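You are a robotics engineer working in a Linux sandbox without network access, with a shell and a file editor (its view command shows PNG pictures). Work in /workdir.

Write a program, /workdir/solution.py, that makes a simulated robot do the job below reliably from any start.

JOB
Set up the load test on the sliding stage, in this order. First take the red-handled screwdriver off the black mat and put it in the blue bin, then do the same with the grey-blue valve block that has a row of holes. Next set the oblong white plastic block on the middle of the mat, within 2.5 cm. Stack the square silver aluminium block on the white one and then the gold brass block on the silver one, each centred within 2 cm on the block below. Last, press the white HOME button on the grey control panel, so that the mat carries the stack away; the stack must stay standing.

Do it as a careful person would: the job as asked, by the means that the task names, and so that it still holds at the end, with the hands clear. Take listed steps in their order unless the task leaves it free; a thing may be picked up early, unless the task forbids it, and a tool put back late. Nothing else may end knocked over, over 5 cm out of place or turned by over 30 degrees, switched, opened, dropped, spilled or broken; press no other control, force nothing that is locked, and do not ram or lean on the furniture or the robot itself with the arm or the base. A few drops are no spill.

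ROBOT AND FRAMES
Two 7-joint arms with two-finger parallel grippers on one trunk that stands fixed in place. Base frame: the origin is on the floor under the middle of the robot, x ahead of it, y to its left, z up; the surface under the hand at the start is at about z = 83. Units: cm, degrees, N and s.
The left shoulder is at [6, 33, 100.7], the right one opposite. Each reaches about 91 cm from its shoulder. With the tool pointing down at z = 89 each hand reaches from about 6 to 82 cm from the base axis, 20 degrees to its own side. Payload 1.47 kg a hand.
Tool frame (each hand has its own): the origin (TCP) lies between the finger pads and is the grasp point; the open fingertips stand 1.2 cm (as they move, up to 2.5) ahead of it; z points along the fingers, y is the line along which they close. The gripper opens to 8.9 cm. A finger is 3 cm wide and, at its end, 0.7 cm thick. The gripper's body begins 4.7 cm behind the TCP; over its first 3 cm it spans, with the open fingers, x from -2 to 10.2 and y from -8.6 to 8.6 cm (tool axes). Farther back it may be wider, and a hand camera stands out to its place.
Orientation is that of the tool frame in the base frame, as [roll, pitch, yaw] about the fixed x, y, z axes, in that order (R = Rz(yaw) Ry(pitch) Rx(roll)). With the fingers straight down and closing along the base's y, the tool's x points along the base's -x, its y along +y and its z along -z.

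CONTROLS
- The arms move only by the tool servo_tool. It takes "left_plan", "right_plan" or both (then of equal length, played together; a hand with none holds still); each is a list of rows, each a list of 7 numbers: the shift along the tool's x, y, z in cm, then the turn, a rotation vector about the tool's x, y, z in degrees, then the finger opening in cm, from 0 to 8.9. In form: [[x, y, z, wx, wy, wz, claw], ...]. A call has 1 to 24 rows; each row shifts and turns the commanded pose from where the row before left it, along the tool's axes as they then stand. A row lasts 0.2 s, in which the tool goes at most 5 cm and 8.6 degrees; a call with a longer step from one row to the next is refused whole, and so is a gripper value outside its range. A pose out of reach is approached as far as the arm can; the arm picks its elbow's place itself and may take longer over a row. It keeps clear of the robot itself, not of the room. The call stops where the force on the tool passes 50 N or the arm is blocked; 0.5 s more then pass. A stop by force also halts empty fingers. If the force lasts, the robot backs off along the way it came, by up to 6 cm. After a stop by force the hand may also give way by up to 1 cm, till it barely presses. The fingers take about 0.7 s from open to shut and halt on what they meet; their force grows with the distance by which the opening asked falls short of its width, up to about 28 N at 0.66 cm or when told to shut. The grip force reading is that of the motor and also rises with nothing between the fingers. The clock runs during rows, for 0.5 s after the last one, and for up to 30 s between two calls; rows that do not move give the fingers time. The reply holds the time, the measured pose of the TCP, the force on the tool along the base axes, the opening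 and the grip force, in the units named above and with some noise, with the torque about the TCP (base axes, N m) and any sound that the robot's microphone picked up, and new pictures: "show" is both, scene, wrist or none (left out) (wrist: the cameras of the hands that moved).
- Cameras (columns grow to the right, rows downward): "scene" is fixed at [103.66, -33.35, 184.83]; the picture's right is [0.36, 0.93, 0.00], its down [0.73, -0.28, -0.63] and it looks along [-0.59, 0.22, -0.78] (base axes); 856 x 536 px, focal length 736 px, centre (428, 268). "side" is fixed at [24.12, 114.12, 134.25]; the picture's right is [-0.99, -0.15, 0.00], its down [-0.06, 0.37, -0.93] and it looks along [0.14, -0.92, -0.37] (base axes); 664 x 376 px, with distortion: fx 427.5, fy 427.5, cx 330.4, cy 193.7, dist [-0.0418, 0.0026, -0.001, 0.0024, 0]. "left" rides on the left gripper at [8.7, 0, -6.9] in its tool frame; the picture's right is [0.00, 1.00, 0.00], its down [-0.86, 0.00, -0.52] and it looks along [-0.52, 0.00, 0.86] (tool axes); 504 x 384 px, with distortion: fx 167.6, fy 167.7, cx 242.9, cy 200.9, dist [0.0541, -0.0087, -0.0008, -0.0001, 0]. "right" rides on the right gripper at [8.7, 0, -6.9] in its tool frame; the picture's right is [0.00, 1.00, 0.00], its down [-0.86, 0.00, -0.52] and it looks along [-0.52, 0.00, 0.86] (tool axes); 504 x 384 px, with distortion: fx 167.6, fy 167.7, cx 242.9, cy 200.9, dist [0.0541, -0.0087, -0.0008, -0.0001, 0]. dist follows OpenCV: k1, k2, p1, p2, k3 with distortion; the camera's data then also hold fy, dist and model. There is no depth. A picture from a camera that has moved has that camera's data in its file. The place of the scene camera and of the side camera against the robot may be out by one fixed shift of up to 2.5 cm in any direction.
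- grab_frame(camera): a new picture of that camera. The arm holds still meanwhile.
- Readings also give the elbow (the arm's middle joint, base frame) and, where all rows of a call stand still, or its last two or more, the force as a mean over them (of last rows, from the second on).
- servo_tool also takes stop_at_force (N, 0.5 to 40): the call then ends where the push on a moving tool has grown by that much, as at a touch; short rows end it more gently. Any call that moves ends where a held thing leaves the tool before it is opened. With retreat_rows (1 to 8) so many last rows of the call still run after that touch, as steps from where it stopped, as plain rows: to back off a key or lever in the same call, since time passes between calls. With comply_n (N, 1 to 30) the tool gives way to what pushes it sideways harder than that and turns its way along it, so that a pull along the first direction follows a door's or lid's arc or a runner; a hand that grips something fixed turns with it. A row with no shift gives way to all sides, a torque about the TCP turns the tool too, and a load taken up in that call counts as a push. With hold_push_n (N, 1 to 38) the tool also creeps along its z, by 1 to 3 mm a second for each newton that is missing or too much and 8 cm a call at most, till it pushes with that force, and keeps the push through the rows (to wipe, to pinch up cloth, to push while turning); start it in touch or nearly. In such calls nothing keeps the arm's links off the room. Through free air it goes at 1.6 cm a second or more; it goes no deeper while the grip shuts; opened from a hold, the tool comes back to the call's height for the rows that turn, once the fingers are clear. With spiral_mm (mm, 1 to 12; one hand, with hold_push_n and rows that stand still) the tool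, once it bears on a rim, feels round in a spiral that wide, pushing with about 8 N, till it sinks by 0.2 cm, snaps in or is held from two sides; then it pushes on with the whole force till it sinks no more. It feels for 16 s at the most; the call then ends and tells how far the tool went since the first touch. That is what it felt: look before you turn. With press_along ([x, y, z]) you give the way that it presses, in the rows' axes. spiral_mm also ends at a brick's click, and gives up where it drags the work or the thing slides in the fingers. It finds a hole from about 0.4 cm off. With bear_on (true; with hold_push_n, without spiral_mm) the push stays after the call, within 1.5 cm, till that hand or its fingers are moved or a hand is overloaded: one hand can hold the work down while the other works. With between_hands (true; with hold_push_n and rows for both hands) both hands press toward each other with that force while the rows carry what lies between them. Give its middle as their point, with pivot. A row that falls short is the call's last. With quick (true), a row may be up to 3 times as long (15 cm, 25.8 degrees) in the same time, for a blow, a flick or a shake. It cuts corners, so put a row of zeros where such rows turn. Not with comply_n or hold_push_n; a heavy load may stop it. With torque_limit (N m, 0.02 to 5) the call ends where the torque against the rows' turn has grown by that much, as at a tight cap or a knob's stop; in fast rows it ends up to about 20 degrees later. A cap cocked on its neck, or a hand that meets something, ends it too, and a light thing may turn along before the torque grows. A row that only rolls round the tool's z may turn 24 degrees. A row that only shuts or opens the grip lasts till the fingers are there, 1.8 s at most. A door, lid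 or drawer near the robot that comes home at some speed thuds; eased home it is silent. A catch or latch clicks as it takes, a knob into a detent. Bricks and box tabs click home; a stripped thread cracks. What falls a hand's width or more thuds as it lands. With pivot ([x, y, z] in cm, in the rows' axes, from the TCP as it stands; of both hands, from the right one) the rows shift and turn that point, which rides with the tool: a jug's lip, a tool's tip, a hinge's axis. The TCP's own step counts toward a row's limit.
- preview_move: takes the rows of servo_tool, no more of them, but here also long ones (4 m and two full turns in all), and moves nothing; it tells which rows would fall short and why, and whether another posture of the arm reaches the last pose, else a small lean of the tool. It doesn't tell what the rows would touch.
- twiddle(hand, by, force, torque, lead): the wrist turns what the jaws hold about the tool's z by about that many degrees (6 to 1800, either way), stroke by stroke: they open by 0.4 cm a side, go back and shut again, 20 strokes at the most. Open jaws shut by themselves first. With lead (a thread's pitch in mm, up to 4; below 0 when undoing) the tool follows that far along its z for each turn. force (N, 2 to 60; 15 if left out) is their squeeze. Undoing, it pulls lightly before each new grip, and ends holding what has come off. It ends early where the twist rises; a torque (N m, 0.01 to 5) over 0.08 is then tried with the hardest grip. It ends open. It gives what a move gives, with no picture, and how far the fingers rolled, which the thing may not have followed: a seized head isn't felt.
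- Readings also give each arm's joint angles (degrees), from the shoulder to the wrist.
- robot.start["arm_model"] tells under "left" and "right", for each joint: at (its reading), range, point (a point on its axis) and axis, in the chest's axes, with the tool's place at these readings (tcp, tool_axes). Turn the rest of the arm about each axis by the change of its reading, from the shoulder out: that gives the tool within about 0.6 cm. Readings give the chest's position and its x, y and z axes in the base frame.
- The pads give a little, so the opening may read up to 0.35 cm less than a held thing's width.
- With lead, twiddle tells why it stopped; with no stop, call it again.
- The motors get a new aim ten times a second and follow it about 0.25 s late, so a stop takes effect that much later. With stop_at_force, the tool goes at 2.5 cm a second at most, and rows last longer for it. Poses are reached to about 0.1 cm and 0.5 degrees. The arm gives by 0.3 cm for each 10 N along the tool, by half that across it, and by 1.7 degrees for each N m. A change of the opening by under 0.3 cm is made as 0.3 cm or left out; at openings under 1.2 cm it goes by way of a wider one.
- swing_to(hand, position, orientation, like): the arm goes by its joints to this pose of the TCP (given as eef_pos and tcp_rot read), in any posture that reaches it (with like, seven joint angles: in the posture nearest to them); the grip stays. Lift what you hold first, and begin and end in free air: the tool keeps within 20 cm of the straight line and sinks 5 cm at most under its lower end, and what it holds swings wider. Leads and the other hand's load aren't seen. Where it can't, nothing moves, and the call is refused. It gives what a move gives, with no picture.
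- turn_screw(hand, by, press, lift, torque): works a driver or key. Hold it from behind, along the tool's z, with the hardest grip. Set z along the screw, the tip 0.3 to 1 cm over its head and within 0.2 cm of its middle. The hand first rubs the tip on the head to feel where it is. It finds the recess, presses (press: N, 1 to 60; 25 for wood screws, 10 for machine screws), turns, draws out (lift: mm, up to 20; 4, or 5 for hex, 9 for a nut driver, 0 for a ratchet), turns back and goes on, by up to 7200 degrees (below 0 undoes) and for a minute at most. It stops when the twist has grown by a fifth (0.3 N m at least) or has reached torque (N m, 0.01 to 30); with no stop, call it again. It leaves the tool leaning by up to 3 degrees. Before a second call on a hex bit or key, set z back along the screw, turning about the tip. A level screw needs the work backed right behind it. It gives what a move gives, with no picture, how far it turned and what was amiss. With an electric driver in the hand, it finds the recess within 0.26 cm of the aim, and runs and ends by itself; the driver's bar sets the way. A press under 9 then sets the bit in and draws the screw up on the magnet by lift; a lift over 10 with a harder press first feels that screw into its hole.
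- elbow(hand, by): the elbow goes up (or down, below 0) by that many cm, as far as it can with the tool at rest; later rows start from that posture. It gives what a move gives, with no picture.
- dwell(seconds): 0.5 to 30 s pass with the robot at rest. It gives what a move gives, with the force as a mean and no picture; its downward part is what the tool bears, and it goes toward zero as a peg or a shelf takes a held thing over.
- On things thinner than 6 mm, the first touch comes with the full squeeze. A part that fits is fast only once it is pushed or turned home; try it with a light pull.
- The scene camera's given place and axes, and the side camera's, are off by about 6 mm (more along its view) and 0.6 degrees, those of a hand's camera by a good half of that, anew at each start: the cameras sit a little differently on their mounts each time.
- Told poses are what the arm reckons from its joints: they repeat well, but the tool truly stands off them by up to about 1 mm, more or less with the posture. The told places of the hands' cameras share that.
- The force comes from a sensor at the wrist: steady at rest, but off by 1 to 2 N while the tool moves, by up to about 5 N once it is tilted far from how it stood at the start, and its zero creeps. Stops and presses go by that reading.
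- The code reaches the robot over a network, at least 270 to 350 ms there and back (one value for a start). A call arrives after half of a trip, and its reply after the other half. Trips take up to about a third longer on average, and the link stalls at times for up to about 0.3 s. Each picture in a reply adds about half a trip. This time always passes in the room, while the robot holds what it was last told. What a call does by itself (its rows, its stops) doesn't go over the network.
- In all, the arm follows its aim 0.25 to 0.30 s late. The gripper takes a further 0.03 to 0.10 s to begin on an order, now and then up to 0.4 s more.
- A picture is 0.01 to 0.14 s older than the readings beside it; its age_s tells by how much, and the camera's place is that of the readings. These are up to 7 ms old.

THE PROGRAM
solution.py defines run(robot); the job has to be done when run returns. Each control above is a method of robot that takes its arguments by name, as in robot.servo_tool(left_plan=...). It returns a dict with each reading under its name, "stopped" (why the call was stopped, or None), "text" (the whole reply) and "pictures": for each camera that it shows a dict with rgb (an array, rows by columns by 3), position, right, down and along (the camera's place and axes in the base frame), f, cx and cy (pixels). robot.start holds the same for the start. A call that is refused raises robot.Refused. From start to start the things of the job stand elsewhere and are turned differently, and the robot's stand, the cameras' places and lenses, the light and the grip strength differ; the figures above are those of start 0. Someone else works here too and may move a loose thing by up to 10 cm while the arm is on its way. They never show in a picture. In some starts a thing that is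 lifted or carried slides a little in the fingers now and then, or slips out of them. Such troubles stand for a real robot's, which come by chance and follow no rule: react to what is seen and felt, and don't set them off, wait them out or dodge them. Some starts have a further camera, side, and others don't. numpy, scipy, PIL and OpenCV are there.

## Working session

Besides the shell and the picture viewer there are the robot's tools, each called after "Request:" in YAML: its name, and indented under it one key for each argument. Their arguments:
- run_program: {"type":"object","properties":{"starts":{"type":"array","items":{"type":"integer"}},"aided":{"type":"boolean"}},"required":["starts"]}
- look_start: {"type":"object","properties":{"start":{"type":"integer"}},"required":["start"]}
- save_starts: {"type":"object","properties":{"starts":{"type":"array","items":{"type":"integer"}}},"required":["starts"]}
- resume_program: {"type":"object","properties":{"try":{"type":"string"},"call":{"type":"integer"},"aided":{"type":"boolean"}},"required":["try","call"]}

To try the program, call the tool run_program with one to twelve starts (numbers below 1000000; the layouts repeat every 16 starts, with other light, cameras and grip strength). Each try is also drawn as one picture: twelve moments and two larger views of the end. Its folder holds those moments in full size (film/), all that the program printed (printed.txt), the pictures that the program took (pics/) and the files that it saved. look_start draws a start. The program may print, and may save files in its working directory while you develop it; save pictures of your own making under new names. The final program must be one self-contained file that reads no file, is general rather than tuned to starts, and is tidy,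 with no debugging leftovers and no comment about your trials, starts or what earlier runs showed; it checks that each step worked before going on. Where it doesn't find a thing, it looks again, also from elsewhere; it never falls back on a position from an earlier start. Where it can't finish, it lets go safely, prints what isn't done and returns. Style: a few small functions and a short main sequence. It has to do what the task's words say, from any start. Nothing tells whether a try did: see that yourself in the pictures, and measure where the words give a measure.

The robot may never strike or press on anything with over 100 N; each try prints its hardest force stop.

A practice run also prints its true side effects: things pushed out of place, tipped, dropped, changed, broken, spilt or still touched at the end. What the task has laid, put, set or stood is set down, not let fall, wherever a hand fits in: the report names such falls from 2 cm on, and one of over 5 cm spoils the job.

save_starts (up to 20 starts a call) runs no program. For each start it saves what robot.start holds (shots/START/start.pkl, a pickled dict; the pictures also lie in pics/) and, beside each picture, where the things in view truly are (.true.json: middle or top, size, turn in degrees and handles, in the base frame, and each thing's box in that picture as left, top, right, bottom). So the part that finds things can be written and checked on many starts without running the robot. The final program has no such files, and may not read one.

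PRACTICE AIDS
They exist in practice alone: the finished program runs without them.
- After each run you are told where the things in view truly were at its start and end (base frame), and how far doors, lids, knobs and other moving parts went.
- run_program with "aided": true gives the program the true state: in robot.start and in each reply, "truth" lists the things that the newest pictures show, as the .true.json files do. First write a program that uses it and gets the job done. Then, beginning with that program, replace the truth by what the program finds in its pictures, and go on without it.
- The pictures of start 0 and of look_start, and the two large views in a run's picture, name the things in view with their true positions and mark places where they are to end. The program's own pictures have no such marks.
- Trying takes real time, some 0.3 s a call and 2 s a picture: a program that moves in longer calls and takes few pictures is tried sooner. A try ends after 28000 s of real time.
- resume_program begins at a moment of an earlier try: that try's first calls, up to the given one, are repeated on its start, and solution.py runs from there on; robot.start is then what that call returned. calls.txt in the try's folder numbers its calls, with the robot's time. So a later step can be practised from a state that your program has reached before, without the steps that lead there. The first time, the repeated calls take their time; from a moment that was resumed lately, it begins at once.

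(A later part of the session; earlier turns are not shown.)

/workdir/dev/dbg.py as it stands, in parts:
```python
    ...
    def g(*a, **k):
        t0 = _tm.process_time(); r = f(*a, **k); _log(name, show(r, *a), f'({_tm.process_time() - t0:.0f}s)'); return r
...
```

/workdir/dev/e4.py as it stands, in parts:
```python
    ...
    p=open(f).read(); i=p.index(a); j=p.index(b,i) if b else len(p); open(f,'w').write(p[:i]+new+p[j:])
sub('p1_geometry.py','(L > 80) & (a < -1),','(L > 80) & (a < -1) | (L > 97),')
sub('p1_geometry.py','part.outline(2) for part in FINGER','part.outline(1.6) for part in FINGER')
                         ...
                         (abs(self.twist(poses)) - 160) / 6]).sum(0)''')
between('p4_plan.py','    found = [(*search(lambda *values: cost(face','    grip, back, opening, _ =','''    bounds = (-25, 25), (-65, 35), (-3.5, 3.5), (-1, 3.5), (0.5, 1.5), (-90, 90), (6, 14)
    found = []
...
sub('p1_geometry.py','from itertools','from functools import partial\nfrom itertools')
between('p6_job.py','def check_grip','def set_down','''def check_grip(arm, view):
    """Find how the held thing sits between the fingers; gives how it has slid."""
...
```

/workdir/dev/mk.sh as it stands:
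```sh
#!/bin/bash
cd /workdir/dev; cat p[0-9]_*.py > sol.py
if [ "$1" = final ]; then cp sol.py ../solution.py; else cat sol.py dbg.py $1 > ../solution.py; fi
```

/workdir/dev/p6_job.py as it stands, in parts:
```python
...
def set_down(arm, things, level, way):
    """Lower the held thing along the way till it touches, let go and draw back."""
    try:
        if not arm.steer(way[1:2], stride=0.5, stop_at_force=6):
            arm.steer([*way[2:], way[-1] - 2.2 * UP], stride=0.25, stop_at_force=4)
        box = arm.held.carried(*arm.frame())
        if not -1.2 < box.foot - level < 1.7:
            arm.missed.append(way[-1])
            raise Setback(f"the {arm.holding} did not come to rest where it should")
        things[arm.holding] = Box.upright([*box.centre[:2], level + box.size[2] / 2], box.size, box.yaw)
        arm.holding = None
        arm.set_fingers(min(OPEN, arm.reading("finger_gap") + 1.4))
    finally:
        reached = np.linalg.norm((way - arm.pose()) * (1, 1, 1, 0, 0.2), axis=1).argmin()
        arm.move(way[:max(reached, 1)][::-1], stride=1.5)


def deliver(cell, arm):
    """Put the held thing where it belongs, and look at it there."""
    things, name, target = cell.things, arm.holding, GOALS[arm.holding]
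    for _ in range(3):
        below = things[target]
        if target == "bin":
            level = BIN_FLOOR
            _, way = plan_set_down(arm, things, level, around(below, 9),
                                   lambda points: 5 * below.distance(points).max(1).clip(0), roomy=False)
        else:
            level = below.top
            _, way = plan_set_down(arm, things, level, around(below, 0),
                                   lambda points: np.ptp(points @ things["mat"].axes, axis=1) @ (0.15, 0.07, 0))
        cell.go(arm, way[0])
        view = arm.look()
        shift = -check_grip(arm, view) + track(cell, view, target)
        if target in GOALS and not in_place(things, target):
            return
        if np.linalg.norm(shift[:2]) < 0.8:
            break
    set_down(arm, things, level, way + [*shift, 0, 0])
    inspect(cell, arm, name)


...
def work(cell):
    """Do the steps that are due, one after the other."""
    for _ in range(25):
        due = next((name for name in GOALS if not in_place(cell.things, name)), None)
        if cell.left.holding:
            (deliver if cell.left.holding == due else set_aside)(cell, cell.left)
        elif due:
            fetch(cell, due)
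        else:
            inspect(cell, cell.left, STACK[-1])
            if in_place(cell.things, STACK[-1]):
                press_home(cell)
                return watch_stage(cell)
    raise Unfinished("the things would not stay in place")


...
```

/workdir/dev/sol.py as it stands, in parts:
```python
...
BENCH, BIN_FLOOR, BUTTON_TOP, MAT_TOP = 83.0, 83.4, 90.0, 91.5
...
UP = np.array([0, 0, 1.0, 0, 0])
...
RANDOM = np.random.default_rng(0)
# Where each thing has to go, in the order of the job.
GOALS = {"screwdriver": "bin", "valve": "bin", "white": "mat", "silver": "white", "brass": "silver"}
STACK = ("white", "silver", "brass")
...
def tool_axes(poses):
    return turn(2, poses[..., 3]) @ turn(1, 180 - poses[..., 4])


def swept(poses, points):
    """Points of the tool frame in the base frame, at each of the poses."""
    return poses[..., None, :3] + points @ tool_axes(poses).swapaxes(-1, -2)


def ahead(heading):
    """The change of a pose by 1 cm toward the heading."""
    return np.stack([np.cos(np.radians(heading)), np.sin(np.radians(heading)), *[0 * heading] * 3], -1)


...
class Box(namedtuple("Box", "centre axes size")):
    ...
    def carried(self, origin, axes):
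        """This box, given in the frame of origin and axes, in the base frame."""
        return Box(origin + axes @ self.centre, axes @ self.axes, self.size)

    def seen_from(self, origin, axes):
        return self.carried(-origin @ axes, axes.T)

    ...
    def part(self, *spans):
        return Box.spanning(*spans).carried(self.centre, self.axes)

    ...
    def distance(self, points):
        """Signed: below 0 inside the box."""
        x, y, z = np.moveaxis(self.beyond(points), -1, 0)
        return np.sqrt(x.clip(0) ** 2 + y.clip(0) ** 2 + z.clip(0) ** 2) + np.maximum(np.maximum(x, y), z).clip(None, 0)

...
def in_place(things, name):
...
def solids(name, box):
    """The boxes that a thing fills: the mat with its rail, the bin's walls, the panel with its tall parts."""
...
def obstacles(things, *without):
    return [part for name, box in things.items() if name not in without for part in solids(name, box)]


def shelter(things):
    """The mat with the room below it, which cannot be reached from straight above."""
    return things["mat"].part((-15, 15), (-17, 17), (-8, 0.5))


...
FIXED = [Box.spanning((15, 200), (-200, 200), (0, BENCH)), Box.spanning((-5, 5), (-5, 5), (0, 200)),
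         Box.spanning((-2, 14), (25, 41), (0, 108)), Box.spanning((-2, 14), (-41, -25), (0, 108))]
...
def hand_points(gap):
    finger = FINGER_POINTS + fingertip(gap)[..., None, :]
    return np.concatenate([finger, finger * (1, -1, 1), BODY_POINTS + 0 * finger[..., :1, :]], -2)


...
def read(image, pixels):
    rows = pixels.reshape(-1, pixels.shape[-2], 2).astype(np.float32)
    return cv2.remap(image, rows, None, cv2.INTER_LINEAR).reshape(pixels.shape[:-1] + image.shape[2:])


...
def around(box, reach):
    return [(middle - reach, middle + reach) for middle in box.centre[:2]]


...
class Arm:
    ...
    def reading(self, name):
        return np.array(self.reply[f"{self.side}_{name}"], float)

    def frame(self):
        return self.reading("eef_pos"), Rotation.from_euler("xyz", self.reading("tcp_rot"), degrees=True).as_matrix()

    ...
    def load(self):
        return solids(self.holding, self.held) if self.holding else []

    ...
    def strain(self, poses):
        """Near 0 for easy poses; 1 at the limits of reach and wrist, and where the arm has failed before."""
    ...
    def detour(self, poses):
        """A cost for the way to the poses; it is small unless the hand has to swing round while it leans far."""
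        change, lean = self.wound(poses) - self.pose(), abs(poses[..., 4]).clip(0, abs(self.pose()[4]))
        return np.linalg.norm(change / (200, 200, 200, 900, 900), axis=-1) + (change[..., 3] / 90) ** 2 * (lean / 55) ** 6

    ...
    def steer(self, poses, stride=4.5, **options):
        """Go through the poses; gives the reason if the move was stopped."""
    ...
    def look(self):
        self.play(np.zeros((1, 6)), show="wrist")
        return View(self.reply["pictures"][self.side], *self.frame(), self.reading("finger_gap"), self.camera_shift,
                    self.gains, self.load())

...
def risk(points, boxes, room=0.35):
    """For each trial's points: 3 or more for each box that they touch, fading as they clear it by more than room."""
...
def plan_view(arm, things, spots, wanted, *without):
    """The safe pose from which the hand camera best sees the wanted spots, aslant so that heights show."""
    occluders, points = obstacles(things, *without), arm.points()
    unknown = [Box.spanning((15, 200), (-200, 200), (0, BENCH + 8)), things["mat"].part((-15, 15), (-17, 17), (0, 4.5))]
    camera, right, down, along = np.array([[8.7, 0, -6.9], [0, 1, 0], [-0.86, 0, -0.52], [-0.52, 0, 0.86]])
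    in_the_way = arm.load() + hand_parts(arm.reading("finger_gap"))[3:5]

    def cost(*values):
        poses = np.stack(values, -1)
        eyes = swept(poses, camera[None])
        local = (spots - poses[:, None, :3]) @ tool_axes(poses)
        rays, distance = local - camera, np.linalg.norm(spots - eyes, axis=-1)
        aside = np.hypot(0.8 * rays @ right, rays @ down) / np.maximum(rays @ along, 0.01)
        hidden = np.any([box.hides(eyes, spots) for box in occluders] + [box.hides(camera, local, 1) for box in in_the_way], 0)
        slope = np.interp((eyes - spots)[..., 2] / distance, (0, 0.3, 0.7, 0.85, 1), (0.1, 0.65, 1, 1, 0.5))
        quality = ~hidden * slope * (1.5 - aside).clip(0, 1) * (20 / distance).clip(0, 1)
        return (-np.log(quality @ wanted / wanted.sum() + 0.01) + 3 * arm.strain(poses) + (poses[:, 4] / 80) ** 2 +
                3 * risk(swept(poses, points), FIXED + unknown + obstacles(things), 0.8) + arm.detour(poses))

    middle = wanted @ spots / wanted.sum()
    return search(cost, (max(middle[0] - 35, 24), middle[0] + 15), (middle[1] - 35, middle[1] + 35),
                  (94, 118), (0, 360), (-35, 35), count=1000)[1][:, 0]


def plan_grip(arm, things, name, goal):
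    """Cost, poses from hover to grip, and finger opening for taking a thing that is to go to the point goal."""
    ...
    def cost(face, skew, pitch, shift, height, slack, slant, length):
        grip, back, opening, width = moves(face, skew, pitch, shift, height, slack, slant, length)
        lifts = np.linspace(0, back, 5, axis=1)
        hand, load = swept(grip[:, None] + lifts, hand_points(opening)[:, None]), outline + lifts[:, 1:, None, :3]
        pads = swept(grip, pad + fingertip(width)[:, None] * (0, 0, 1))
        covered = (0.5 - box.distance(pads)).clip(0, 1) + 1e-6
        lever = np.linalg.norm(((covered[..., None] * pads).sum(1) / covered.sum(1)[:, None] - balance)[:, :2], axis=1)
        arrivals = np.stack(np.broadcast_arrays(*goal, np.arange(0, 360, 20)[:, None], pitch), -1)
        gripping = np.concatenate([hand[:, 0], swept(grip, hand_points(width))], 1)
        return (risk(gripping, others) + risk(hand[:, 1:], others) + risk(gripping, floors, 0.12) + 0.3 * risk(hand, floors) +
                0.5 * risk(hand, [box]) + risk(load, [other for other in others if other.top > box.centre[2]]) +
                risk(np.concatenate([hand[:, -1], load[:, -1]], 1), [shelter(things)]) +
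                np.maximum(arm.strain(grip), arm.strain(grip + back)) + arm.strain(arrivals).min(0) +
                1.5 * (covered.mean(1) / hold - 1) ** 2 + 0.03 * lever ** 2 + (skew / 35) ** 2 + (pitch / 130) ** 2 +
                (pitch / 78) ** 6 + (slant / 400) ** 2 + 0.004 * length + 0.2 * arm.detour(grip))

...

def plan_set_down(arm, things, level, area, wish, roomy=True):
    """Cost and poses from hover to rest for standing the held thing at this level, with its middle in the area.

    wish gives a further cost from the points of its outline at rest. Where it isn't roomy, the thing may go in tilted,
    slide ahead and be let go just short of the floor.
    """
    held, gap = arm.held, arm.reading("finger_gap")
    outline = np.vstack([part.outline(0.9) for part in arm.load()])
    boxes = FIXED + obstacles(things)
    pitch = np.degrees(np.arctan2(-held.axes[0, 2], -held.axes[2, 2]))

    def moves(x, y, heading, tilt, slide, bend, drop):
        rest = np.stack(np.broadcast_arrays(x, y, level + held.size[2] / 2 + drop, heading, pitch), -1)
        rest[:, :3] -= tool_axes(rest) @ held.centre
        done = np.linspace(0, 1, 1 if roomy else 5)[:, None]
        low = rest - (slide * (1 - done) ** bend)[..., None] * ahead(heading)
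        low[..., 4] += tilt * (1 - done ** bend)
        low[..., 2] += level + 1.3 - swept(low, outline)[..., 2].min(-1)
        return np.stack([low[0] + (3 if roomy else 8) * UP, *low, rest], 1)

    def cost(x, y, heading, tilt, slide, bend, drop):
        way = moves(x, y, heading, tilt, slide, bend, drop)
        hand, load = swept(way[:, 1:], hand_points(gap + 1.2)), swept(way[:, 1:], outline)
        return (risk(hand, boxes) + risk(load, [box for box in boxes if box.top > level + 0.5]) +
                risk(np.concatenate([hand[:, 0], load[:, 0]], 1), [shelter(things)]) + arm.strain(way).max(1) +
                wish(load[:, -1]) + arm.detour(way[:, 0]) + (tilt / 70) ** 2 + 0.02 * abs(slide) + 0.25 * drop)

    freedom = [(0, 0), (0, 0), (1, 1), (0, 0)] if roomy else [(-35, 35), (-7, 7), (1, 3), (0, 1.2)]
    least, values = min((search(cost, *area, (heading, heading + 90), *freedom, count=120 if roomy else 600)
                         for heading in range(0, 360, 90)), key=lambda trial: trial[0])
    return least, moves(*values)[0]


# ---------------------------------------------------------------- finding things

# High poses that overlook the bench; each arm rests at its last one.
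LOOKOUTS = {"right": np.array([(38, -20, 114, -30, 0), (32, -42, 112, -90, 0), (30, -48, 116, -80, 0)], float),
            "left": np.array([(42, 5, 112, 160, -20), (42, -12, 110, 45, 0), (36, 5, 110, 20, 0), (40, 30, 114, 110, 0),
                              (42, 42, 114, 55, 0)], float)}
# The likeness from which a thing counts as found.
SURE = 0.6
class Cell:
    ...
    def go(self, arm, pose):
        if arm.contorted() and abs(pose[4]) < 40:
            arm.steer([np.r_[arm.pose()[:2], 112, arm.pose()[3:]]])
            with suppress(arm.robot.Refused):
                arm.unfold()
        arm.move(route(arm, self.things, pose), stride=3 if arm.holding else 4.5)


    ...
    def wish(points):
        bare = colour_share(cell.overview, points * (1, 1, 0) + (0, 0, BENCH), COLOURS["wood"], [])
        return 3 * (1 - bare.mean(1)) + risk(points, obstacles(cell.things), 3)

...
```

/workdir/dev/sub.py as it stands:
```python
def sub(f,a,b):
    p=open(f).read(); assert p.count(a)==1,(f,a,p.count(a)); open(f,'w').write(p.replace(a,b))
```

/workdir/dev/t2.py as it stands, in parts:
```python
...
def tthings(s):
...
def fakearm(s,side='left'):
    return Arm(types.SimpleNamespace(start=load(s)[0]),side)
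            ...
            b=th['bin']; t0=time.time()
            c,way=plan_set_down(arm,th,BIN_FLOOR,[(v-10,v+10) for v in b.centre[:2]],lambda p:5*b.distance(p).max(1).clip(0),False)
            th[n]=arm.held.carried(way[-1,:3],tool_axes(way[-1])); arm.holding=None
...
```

View /workdir/dev/z.png

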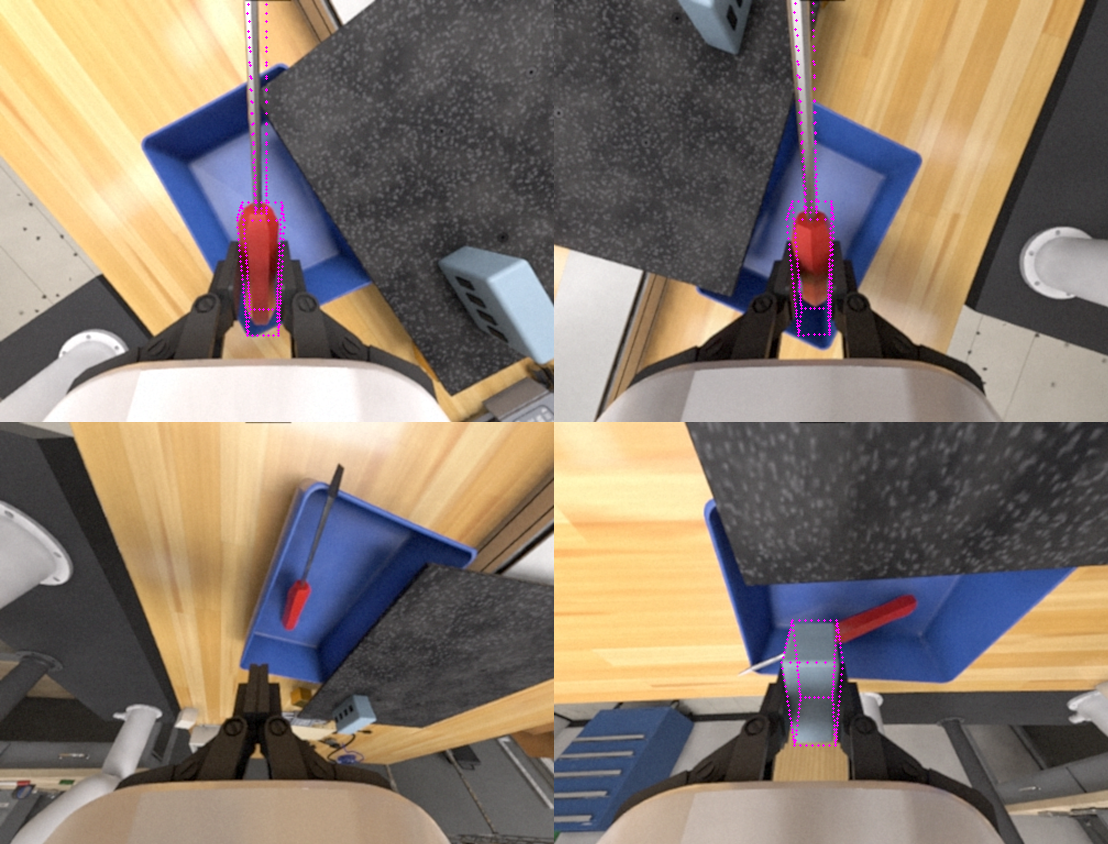

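```bash
cd /workdir/dev && python - <<'E'
from sub import sub
sub('p1_geometry.py','''def shelter(things):
    """The mat with the room below it, which cannot be reached from straight above."""
    return things["mat"].part((-15, 15), (-17, 17), (-8, 0.5))
''','''def over_mat(things, low, high):
    """The room between these heights that the mat's outline spans."""
    return things["mat"].part((-15, 15), (-17, 17), np.subtract((low, high), things["mat"].centre[2]))
''')
sub('p4_plan.py','risk(np.concatenate([hand[:, -1], load[:, -1]], 1), [shelter(things)])','risk(np.concatenate([hand[:, -1], load[:, -1]], 1), [over_mat(things, BENCH, MAT_TOP)])')
sub('p4_plan.py','things["mat"].part((-15, 15), (-17, 17), (0, 4.5))]','over_mat(things, MAT_TOP, MAT_TOP + 4)]')
a=open('p4_plan.py').read(); i=a.index('def plan_set_down')
a=a[:i]+'''def plan_set_down(arm, things, level, area, wish, roomy=True):
    """Cost and poses from hover to rest for standing the held thing at this level, with its middle in the area.

    wish gives a further cost from the points of its outline at rest. Where it isn't roomy, the thing may go in tilted,
    slide ahead and be let go just short of the floor.
    """
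    outline = np.vstack([part.outline(0.9) for part in arm.load()])
    middle, hand = (outline.min(0) + outline.max(0)) / 2, hand_points(arm.reading("finger_gap") + 1.2)
    pitch = np.degrees(np.arctan2(-arm.held.axes[0, 2], -arm.held.axes[2, 2]))
    boxes = FIXED + obstacles(things)
    higher = [box for box in FIXED + obstacles(things, "mat") if box.top > level + 0.5]
    higher += [over_mat(things, MAT_TOP - 1, 120)] * (level < MAT_TOP - 1)

    def moves(x, y, heading, drop=0, tilt=None, slide=None, bend=None):
        rest = np.stack(np.broadcast_arrays(x, y, 0, heading, pitch), -1)
        rest[:, :2] -= swept(rest * (0, 0, 0, 1, 1), middle[None])[:, 0, :2]
        low = rest[None].copy()
        if tilt is not None:
            done = np.linspace(0, 1, 5)[:, None]
            low = rest - (slide * (1 - done) ** bend)[..., None] * ahead(heading)
            low[..., 4] += tilt * (1 - done ** bend)
        low[..., 2] += level + 1.3 - swept(low, outline)[..., 2].min(-1)
        rest[:, 2] = low[-1, :, 2] - 1.3 + drop
        return np.stack([low[0] + (3 if roomy else 8) * UP, *low, rest], 1)

    def cost(*values):
        way = moves(*values)
        hands, loads = swept(way[:, 1:], hand), swept(way[:, 1:], outline)
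        return (risk(hands, boxes) + risk(loads, higher) + arm.strain(way).max(1) + arm.detour(way[:, 0]) +
                risk(np.concatenate([hands[:, 0], loads[:, 0]], 1), [over_mat(things, BENCH, MAT_TOP)]) * (level < MAT_TOP - 1) +
                wish(loads[:, -1]) + abs(way[:, 1] - way[:, -1]) @ (0.02, 0.02, -0.25 * 0, 0, 0.004) +
                0.25 * (loads[:, -1, :, 2].min(1) - level))

    freedoms = [[]] if roomy else [[(0, 1.2)], [(0, 1.2), (-35, 35), (-7, 7), (1, 3)]]
    least, values = min((search(cost, *area, (heading, heading + 90), *freedom, count=160 if roomy else 600)
                         for heading in range(0, 360, 90) for freedom in freedoms), key=lambda trial: trial[0])
    return least, moves(*values)[0]


'''.replace('-0.25 * 0','0')
open('p4_plan.py','w').write(a)
E
./mk.sh; cat > t8.py <<'E'
from t2 import *
import sol
def mk(kind):
    def search(cost,*bounds,count=600):
        low,high=np.array(bounds,float).T
        trials=RANDOM.uniform(low,high,(count,len(low)))
        for spread in np.geomspace(0.2,0.01,9) if kind==0 else np.geomspace(0.12,0.008,12):
            costs=cost(*trials.T); best=trials[np.argsort(costs)[:8]]
            near=np.repeat(best,count//40,0)
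            if kind==0: st=RANDOM.normal(0,spread,near.shape)*(high-low)
            if kind==1: st=spread*RANDOM.standard_cauchy(near.shape)*(RANDOM.random(near.shape)<.5)*(high-low)
            if kind==2: st=spread*RANDOM.standard_cauchy(near.shape)*(RANDOM.random(near.shape)<.4)*(high-low)+(RANDOM.permutation(near)-near)*RANDOM.normal(0,.5,(len(near),1))
            trials=np.r_[best,(near+st).clip(low,high)]
        return costs.min(),best[:1].T
    return search
for s in map(int,sys.argv[1:]):
    th=tthings(s); arm=fakearm(s); n='screwdriver'; box=th.pop(n); g=np.r_[box.centre+(0,-1,1.78),90,0]
    arm.holding=n; arm.held=box.seen_from(g[:3],tool_axes(g)); arm.reply=dict(arm.reply,left_finger_gap=2.48); b=th['bin']
    for kind in range(3):
        sol.search=mk(kind); out=[]; t0=time.time()
        for k in range(3):
            c,way=plan_set_down(arm,th,BIN_FLOOR,around(b,7),lambda p:5*b.distance(p).max(1).clip(0),False); out.append(f'{c:.2f}/{way[1,4]-way[-1,4]:.0f}')
        th2=tthings(s); a2=fakearm(s); gr=[f"{plan_grip(a2,th2,m,np.r_[th['mat'].centre[:2],100])[0]:.2f}" for m in ('silver','brass','silver','brass')]
        print(s,kind,*out,'|',*gr,round(time.time()-t0))
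E
(python t8.py 9 8 0 > a.txt & python t8.py 5 7 2 > b.txt; wait); cat a.txt b.txt
```

```text
9 0 1.87/32 2.27/28 1.74/29 | 0.12 0.22 0.12 0.22 47
9 1 1.68/35 2.63/-33 2.58/0 | 0.11 0.21 0.11 0.23 64
9 2 2.57/0 1.68/31 1.71/35 | 0.11 0.22 0.11 0.21 63
8 0 1.59/34 1.50/32 1.47/35 | 0.17 0.23 0.18 0.23 54
8 1 1.48/30 1.56/35 1.47/32 | 0.17 0.21 0.17 0.21 71
8 2 1.47/35 1.47/34 1.47/34 | 0.17 0.21 0.17 0.21 67
0 0 1.23/0 1.22/0 1.22/0 | 0.09 0.15 0.10 0.15 44
0 1 1.22/0 1.22/0 1.22/0 | 0.09 0.15 0.09 0.15 41
0 2 1.22/0 1.22/0 1.22/0 | 0.09 0.15 0.09 0.14 60
5 0 1.76/23 1.77/0 1.65/35 | 0.11 0.27 0.11 0.26 45
5 1 1.64/35 1.68/-11 1.72/20 | 0.10 0.25 0.10 0.24 68
5 2 1.67/35 1.67/-7 1.70/-8 | 0.10 0.24 0.10 0.24 63
7 0 1.26/0 1.26/0 1.25/0 | 0.37 0.16 0.36 0.16 51
7 1 1.25/0 1.25/0 1.25/0 | 0.36 0.15 0.35 0.15 66
7 2 1.25/0 1.25/0 1.25/0 | 0.36 0.16 0.37 0.16 61
2 0 1.17/0 1.20/0 1.16/0 | 0.41 0.54 0.43 0.52 49
2 1 1.21/0 1.16/0 1.16/0 | 0.39 0.51 0.39 0.52 44
2 2 1.16/0 1.16/0 1.17/0 | 0.39 0.51 0.38 0.52 59
```

```bash
cd /workdir/dev && python - <<'E'
from sub import sub
a=open('p4_plan.py').read(); i=a.index('def plan_set_down')
a=a[:i]+'''def plan_set_down(arm, things, level, area, wish, roomy=True):
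    """Cost and poses from hover to rest for standing the held thing at this level, with its middle in the area.

    wish gives a further cost from the points of its outline at rest. Where it isn't roomy, the thing may go in tilted,
    slide ahead and be let go just short of the floor.
    """
    outline = np.vstack([part.outline(0.9) for part in arm.load()])
    middle, fingers_open = (outline.min(0) + outline.max(0)) / 2, hand_points(arm.reading("finger_gap") + 1.2)
    pitch = np.degrees(np.arctan2(-arm.held.axes[0, 2], -arm.held.axes[2, 2]))
    boxes = FIXED + obstacles(things)
    higher = [box for box in boxes if box.top > level + 0.5]
    if level < things["mat"].foot:
        higher[higher.index(things["mat"])] = over_mat(things, things["mat"].foot, 120)

    def moves(x, y, heading, drop=0, tilt=0, slide=0, bend=1):
        rest = np.stack(np.broadcast_arrays(0, 0, 0, heading, pitch), -1)
        rest[:, :2] = np.c_[x, y] - (tool_axes(rest) @ middle)[:, :2]
        done = np.linspace(0, 1, 5 if np.any(tilt) else 1)[:, None]
        low = rest - (slide * (1 - done) ** bend)[..., None] * ahead(heading)
        low[..., 4] += tilt * (1 - done ** bend)
        low[..., 2] += level + 1.3 - swept(low, outline)[..., 2].min(-1)
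        rest[:, 2] = low[-1, :, 2] - 1.3 + drop
        return np.stack([low[0] + (3 if roomy else 8) * UP, *low, rest], 1)

    def cost(x, y, heading, drop=0, tilt=0, slide=0, bend=1):
        way = moves(x, y, heading, drop, tilt, slide, bend)
        hand, load = swept(way[:, 1:], fingers_open), swept(way[:, 1:], outline)
        return (risk(hand, boxes) + risk(load, higher) + wish(load[:, -1]) +
                risk(np.concatenate([hand[:, 0], load[:, 0]], 1), [over_mat(things, BENCH, MAT_TOP)]) +
                arm.strain(way).max(1) + arm.detour(way[:, 0]) + 0.25 * drop + 0.004 * abs(tilt) + 0.02 * abs(slide))

    freedoms = [[]] if roomy else [[(0, 1.2)], [(0, 1.2), (-35, 35), (-7, 7), (1, 3)]]
    least, values = min((search(cost, *area, (heading, heading + 90), *freedom, count=160 if roomy else 900)
                         for heading in range(0, 360, 90) for freedom in freedoms), key=lambda trial: trial[0])
    return least, moves(*values)[0]


'''.replace('''    higher = [box for box in boxes if box.top > level + 0.5]
    if level < things["mat"].foot:
        higher[higher.index(things["mat"])] = over_mat(things, things["mat"].foot, 120)
''','''    higher = [over_mat(things, box.foot, 120) if box is things["mat"] else box for box in boxes if box.top > level + 0.5]
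''')
open('p4_plan.py','w').write(a)
sub('p6_job.py','around(below, 9)','around(below, 7)')
sub('p6_job.py','''            arm.steer([*way[2:], way[-1] - 2.2 * UP], stride=0.25, stop_at_force=4)
        box = arm.held.carried(*arm.frame())
''','''            arm.steer([*way[2:], way[-1] - 2.2 * UP], stride=0.25, stop_at_force=4)
            if 1.3 < arm.held.carried(*arm.frame()).foot - level < 3:
                arm.steer([way[-1] - 2.2 * UP], stride=0.25, stop_at_force=8)
        box = arm.held.carried(*arm.frame())
''')
sub('p6_job.py','''    """Lower the held thing along the way till it touches, let go and draw back."""''','''    """Lower the held thing along the way till it touches, level it if it hangs askew, let go and draw back."""''')
sub('p6_job.py','''    """Do the steps that are due, one after the other."""
    for _ in range(25):
        due = next((name for name in GOALS if not in_place(cell.things, name)), None)
        if cell.left.holding:
            (deliver if cell.left.holding == due else set_aside)(cell, cell.left)
''','''    """Do the steps that are due, one after the other; a thing still held from before a setback is gripped anew."""
    for step in range(25):
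        due = next((name for name in GOALS if not in_place(cell.things, name)), None)
        if cell.left.holding:
            (deliver if cell.left.holding == due and step else set_aside)(cell, cell.left)
''')
sub('t2.py','[(v-10,v+10) for v in b.centre[:2]]','around(b,7)')
E
./mk.sh; (N=2 python t2.py 9 8 9 > a.txt & N=2 python t2.py 5 7 12 > b.txt; wait); cat a.txt b.txt | grep put | sed 's/  */ /g'
```

```text
Traceback (most recent call last):
  File "/workdir/dev/t2.py", line 33, in <module>
    print('     put',f'{c:.2f}',(th[n].centre-b.centre)@b.axes,wrapped(th[n].yaw-b.yaw).round(),'low',way[1]-way[-1],'mid',way[3]-way[-1],'drop',round(th[n].foot-BIN_FLOOR,2),round(time.time()-t0,1))
                                                                                                                           ~~~^^^
IndexError: index 3 is out of bounds for axis 0 with size 3
Traceback (most recent call last):
  File "/workdir/dev/t2.py", line 33, in <module>
    print('     put',f'{c:.2f}',(th[n].centre-b.centre)@b.axes,wrapped(th[n].yaw-b.yaw).round(),'low',way[1]-way[-1],'mid',way[3]-way[-1],'drop',round(th[n].foot-BIN_FLOOR,2),round(time.time()-t0,1))
                                                                                                                           ~~~^^^
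IndexError: index 3 is out of bounds for axis 0 with size 3
```

```bash
cd /workdir/dev && python - <<'E'
from sub import sub
sub('t2.py',"'mid',way[3]-way[-1],","")
E
(N=2 python t2.py 9 8 9 > a.txt & N=2 python t2.py 5 7 12 > b.txt; wait); cat a.txt b.txt | grep put | sed 's/  */ /g'
```

```text
 put 2.51 [ 4.35 -2.23 -1. ] 162.0 low [0. 0. 0.1 0. 0. ] drop 1.2 17.3
 put 1.30 [-5.05 -1.68 -0.24] 72.0 low [0. 0. 0.24 0. 0. ] drop 1.06 17.1
 put 1.73 [-4.06 0.95 -1.29] -26.0 low [ -1.91 1.84 6.73 0. -32.16] drop 0.91 18.8
 put 5.81 [-4.36 1.11 -0.54] 154.0 low [0. 0. 0.54 0. 0. ] drop 0.76 13.0
 put 2.56 [ 4.34 -2.25 -1. ] 161.0 low [0. 0. 0.1 0. 0. ] drop 1.2 15.3
 put 1.19 [-4.85 -1.58 -0.25] 71.0 low [0. 0. 0.25 0. 0. ] drop 1.05 16.2
 put 1.63 [ 4.32 -0.64 -1. ] 157.0 low [0. 0. 0.1 0. 0. ] drop 1.2 17.3
 put 4.04 [ 4.59 -0.74 -0.16] 157.0 low [0. 0. 0.16 0. 0. ] drop 1.14 17.2
 put 1.27 [-4.07 -1.06 -1. ] 26.0 low [0. 0. 0.1 0. 0. ] drop 1.2 17.9
 put 3.69 [ 3.45 1.76 -0.42] -69.0 low [-0.1 0.2 0.51 0. -1.49] drop 0.88 13.8
 put 1.29 [-4.06 -1.93 -1.05] 29.0 low [0. 0. 0.15 0. 0. ] drop 1.15 14.4
 put 2.13 [-5.54 2.13 -0.18] -146.0 low [0. 0. 0.18 0. 0. ] drop 1.12 15.7
```

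```bash
cd /workdir/dev && python - <<'E'
from sub import sub
sub('p4_plan.py','''[[(0, 1.2)], [(0, 1.2), (-35, 35), (-7, 7), (1, 3)]]''','''[[(0, 1.2)], [(0, 1.2), (20, 35), (0, 7), (1, 3)], [(0, 1.2), (-35, -20), (-7, 0), (1, 3)]]''')
sub('p4_plan.py','else 900)','else 700)')
a=open('p6_job.py').read(); i=a.index('def deliver'); j=a.index('        cell.go(arm, way[0])\n        view = arm.look()')
a=a[:i]+'''def plan_delivery(arm, things):
    """The level at which the held thing is to stand, and the way there."""
    below = things[GOALS[arm.holding]]
    if GOALS[arm.holding] != "bin":
        return below.top, plan_set_down(arm, things, below.top, around(below, 0),
                                        lambda points: np.ptp(points @ things["mat"].axes, axis=1) @ (0.15, 0.07, 0))[1]
    contents = [name for name in GOALS if GOALS[name] == "bin" and in_place(things, name)]
    loose = [part for name in contents for part in solids(name, things[name])]
    firm = {name: box for name, box in things.items() if name not in contents}
    return BIN_FLOOR, plan_set_down(arm, firm, BIN_FLOOR, around(below, 7), roomy=False, wish=lambda points:
                                    5 * below.distance(points).max(1).clip(0) + 0.3 * risk(points, loose, 0.8))[1]


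def deliver(cell, arm):
    """Put the held thing where it belongs, and look at it there."""
    things, name, target = cell.things, arm.holding, GOALS[arm.holding]
    for _ in range(3):
        level, way = plan_delivery(arm, things)
'''+a[j:]
open('p6_job.py','w').write(a)
sub('t2.py',"c,way=plan_set_down(arm,th,BIN_FLOOR,around(b,7),lambda p:5*b.distance(p).max(1).clip(0),False)","import sol; f=plan_set_down; K=[]; sol.plan_set_down=lambda *a,**k:(K.append(f(*a,**k)),K[-1])[1]; plan_delivery(arm,th); c,way=K[0]")
E
./mk.sh; (N=2 python t2.py 9 8 9 > a.txt & N=2 python t2.py 5 7 12 > b.txt; wait); cat a.txt b.txt | grep put | sed 's/  */ /g'
```

```text
 put 2.18 [ 4.31 -2.22 -1.02] 158.0 low [ 0. 0. 4.1 0. 20.5] drop 1.18 23.0
 put 0.47 [ 2.64 -0.71 -1.28] 89.0 low [0. 0. 1.28 0. 0. ] drop 0.02 17.8
 put 2.31 [-4.44 2.03 -1. ] -31.0 low [ 0.16 -0.18 6.62 0. -33.25] drop 1.2 23.9
 put 0.44 [-2.85 0.23 -1.3 ] 57.0 low [0. 0. 1.3 0. 0. ] drop 0.0 17.8
 put 1.80 [ 4.04 -2.38 -1.01] 155.0 low [ 0.02 0.03 6.87 0. 35. ] drop 1.19 21.5
 put 0.49 [ 2.34 -0.8 -1.15] 90.0 low [0. 0. 1.15 0. 0. ] drop 0.15 17.6
 put 1.64 [ 4.31 -0.42 -1. ] 157.0 low [0. 0. 0.1 0. 0. ] drop 1.2 22.7
 put 0.49 [ 3.97 0.19 -1.3 ] -134.0 low [0. 0. 1.3 0. 0. ] drop 0.0 19.5
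 put 1.27 [-3.98 -2. -1. ] 28.0 low [0. 0. 0.1 0. 0. ] drop 1.2 22.7
 put 0.39 [-2.72 -0.45 -1.3 ] -90.0 low [0. 0. 1.3 0. 0. ] drop 0.0 16.3
 put 1.45 [-3.81 1.97 -1. ] -30.0 low [ 0. 0. 2.14 0. 23.7 ] drop 1.2 21.3
 put 0.41 [-2.93 0.51 -1.3 ] -91.0 low [0. 0. 1.3 0. 0. ] drop 0.0 19.5
```

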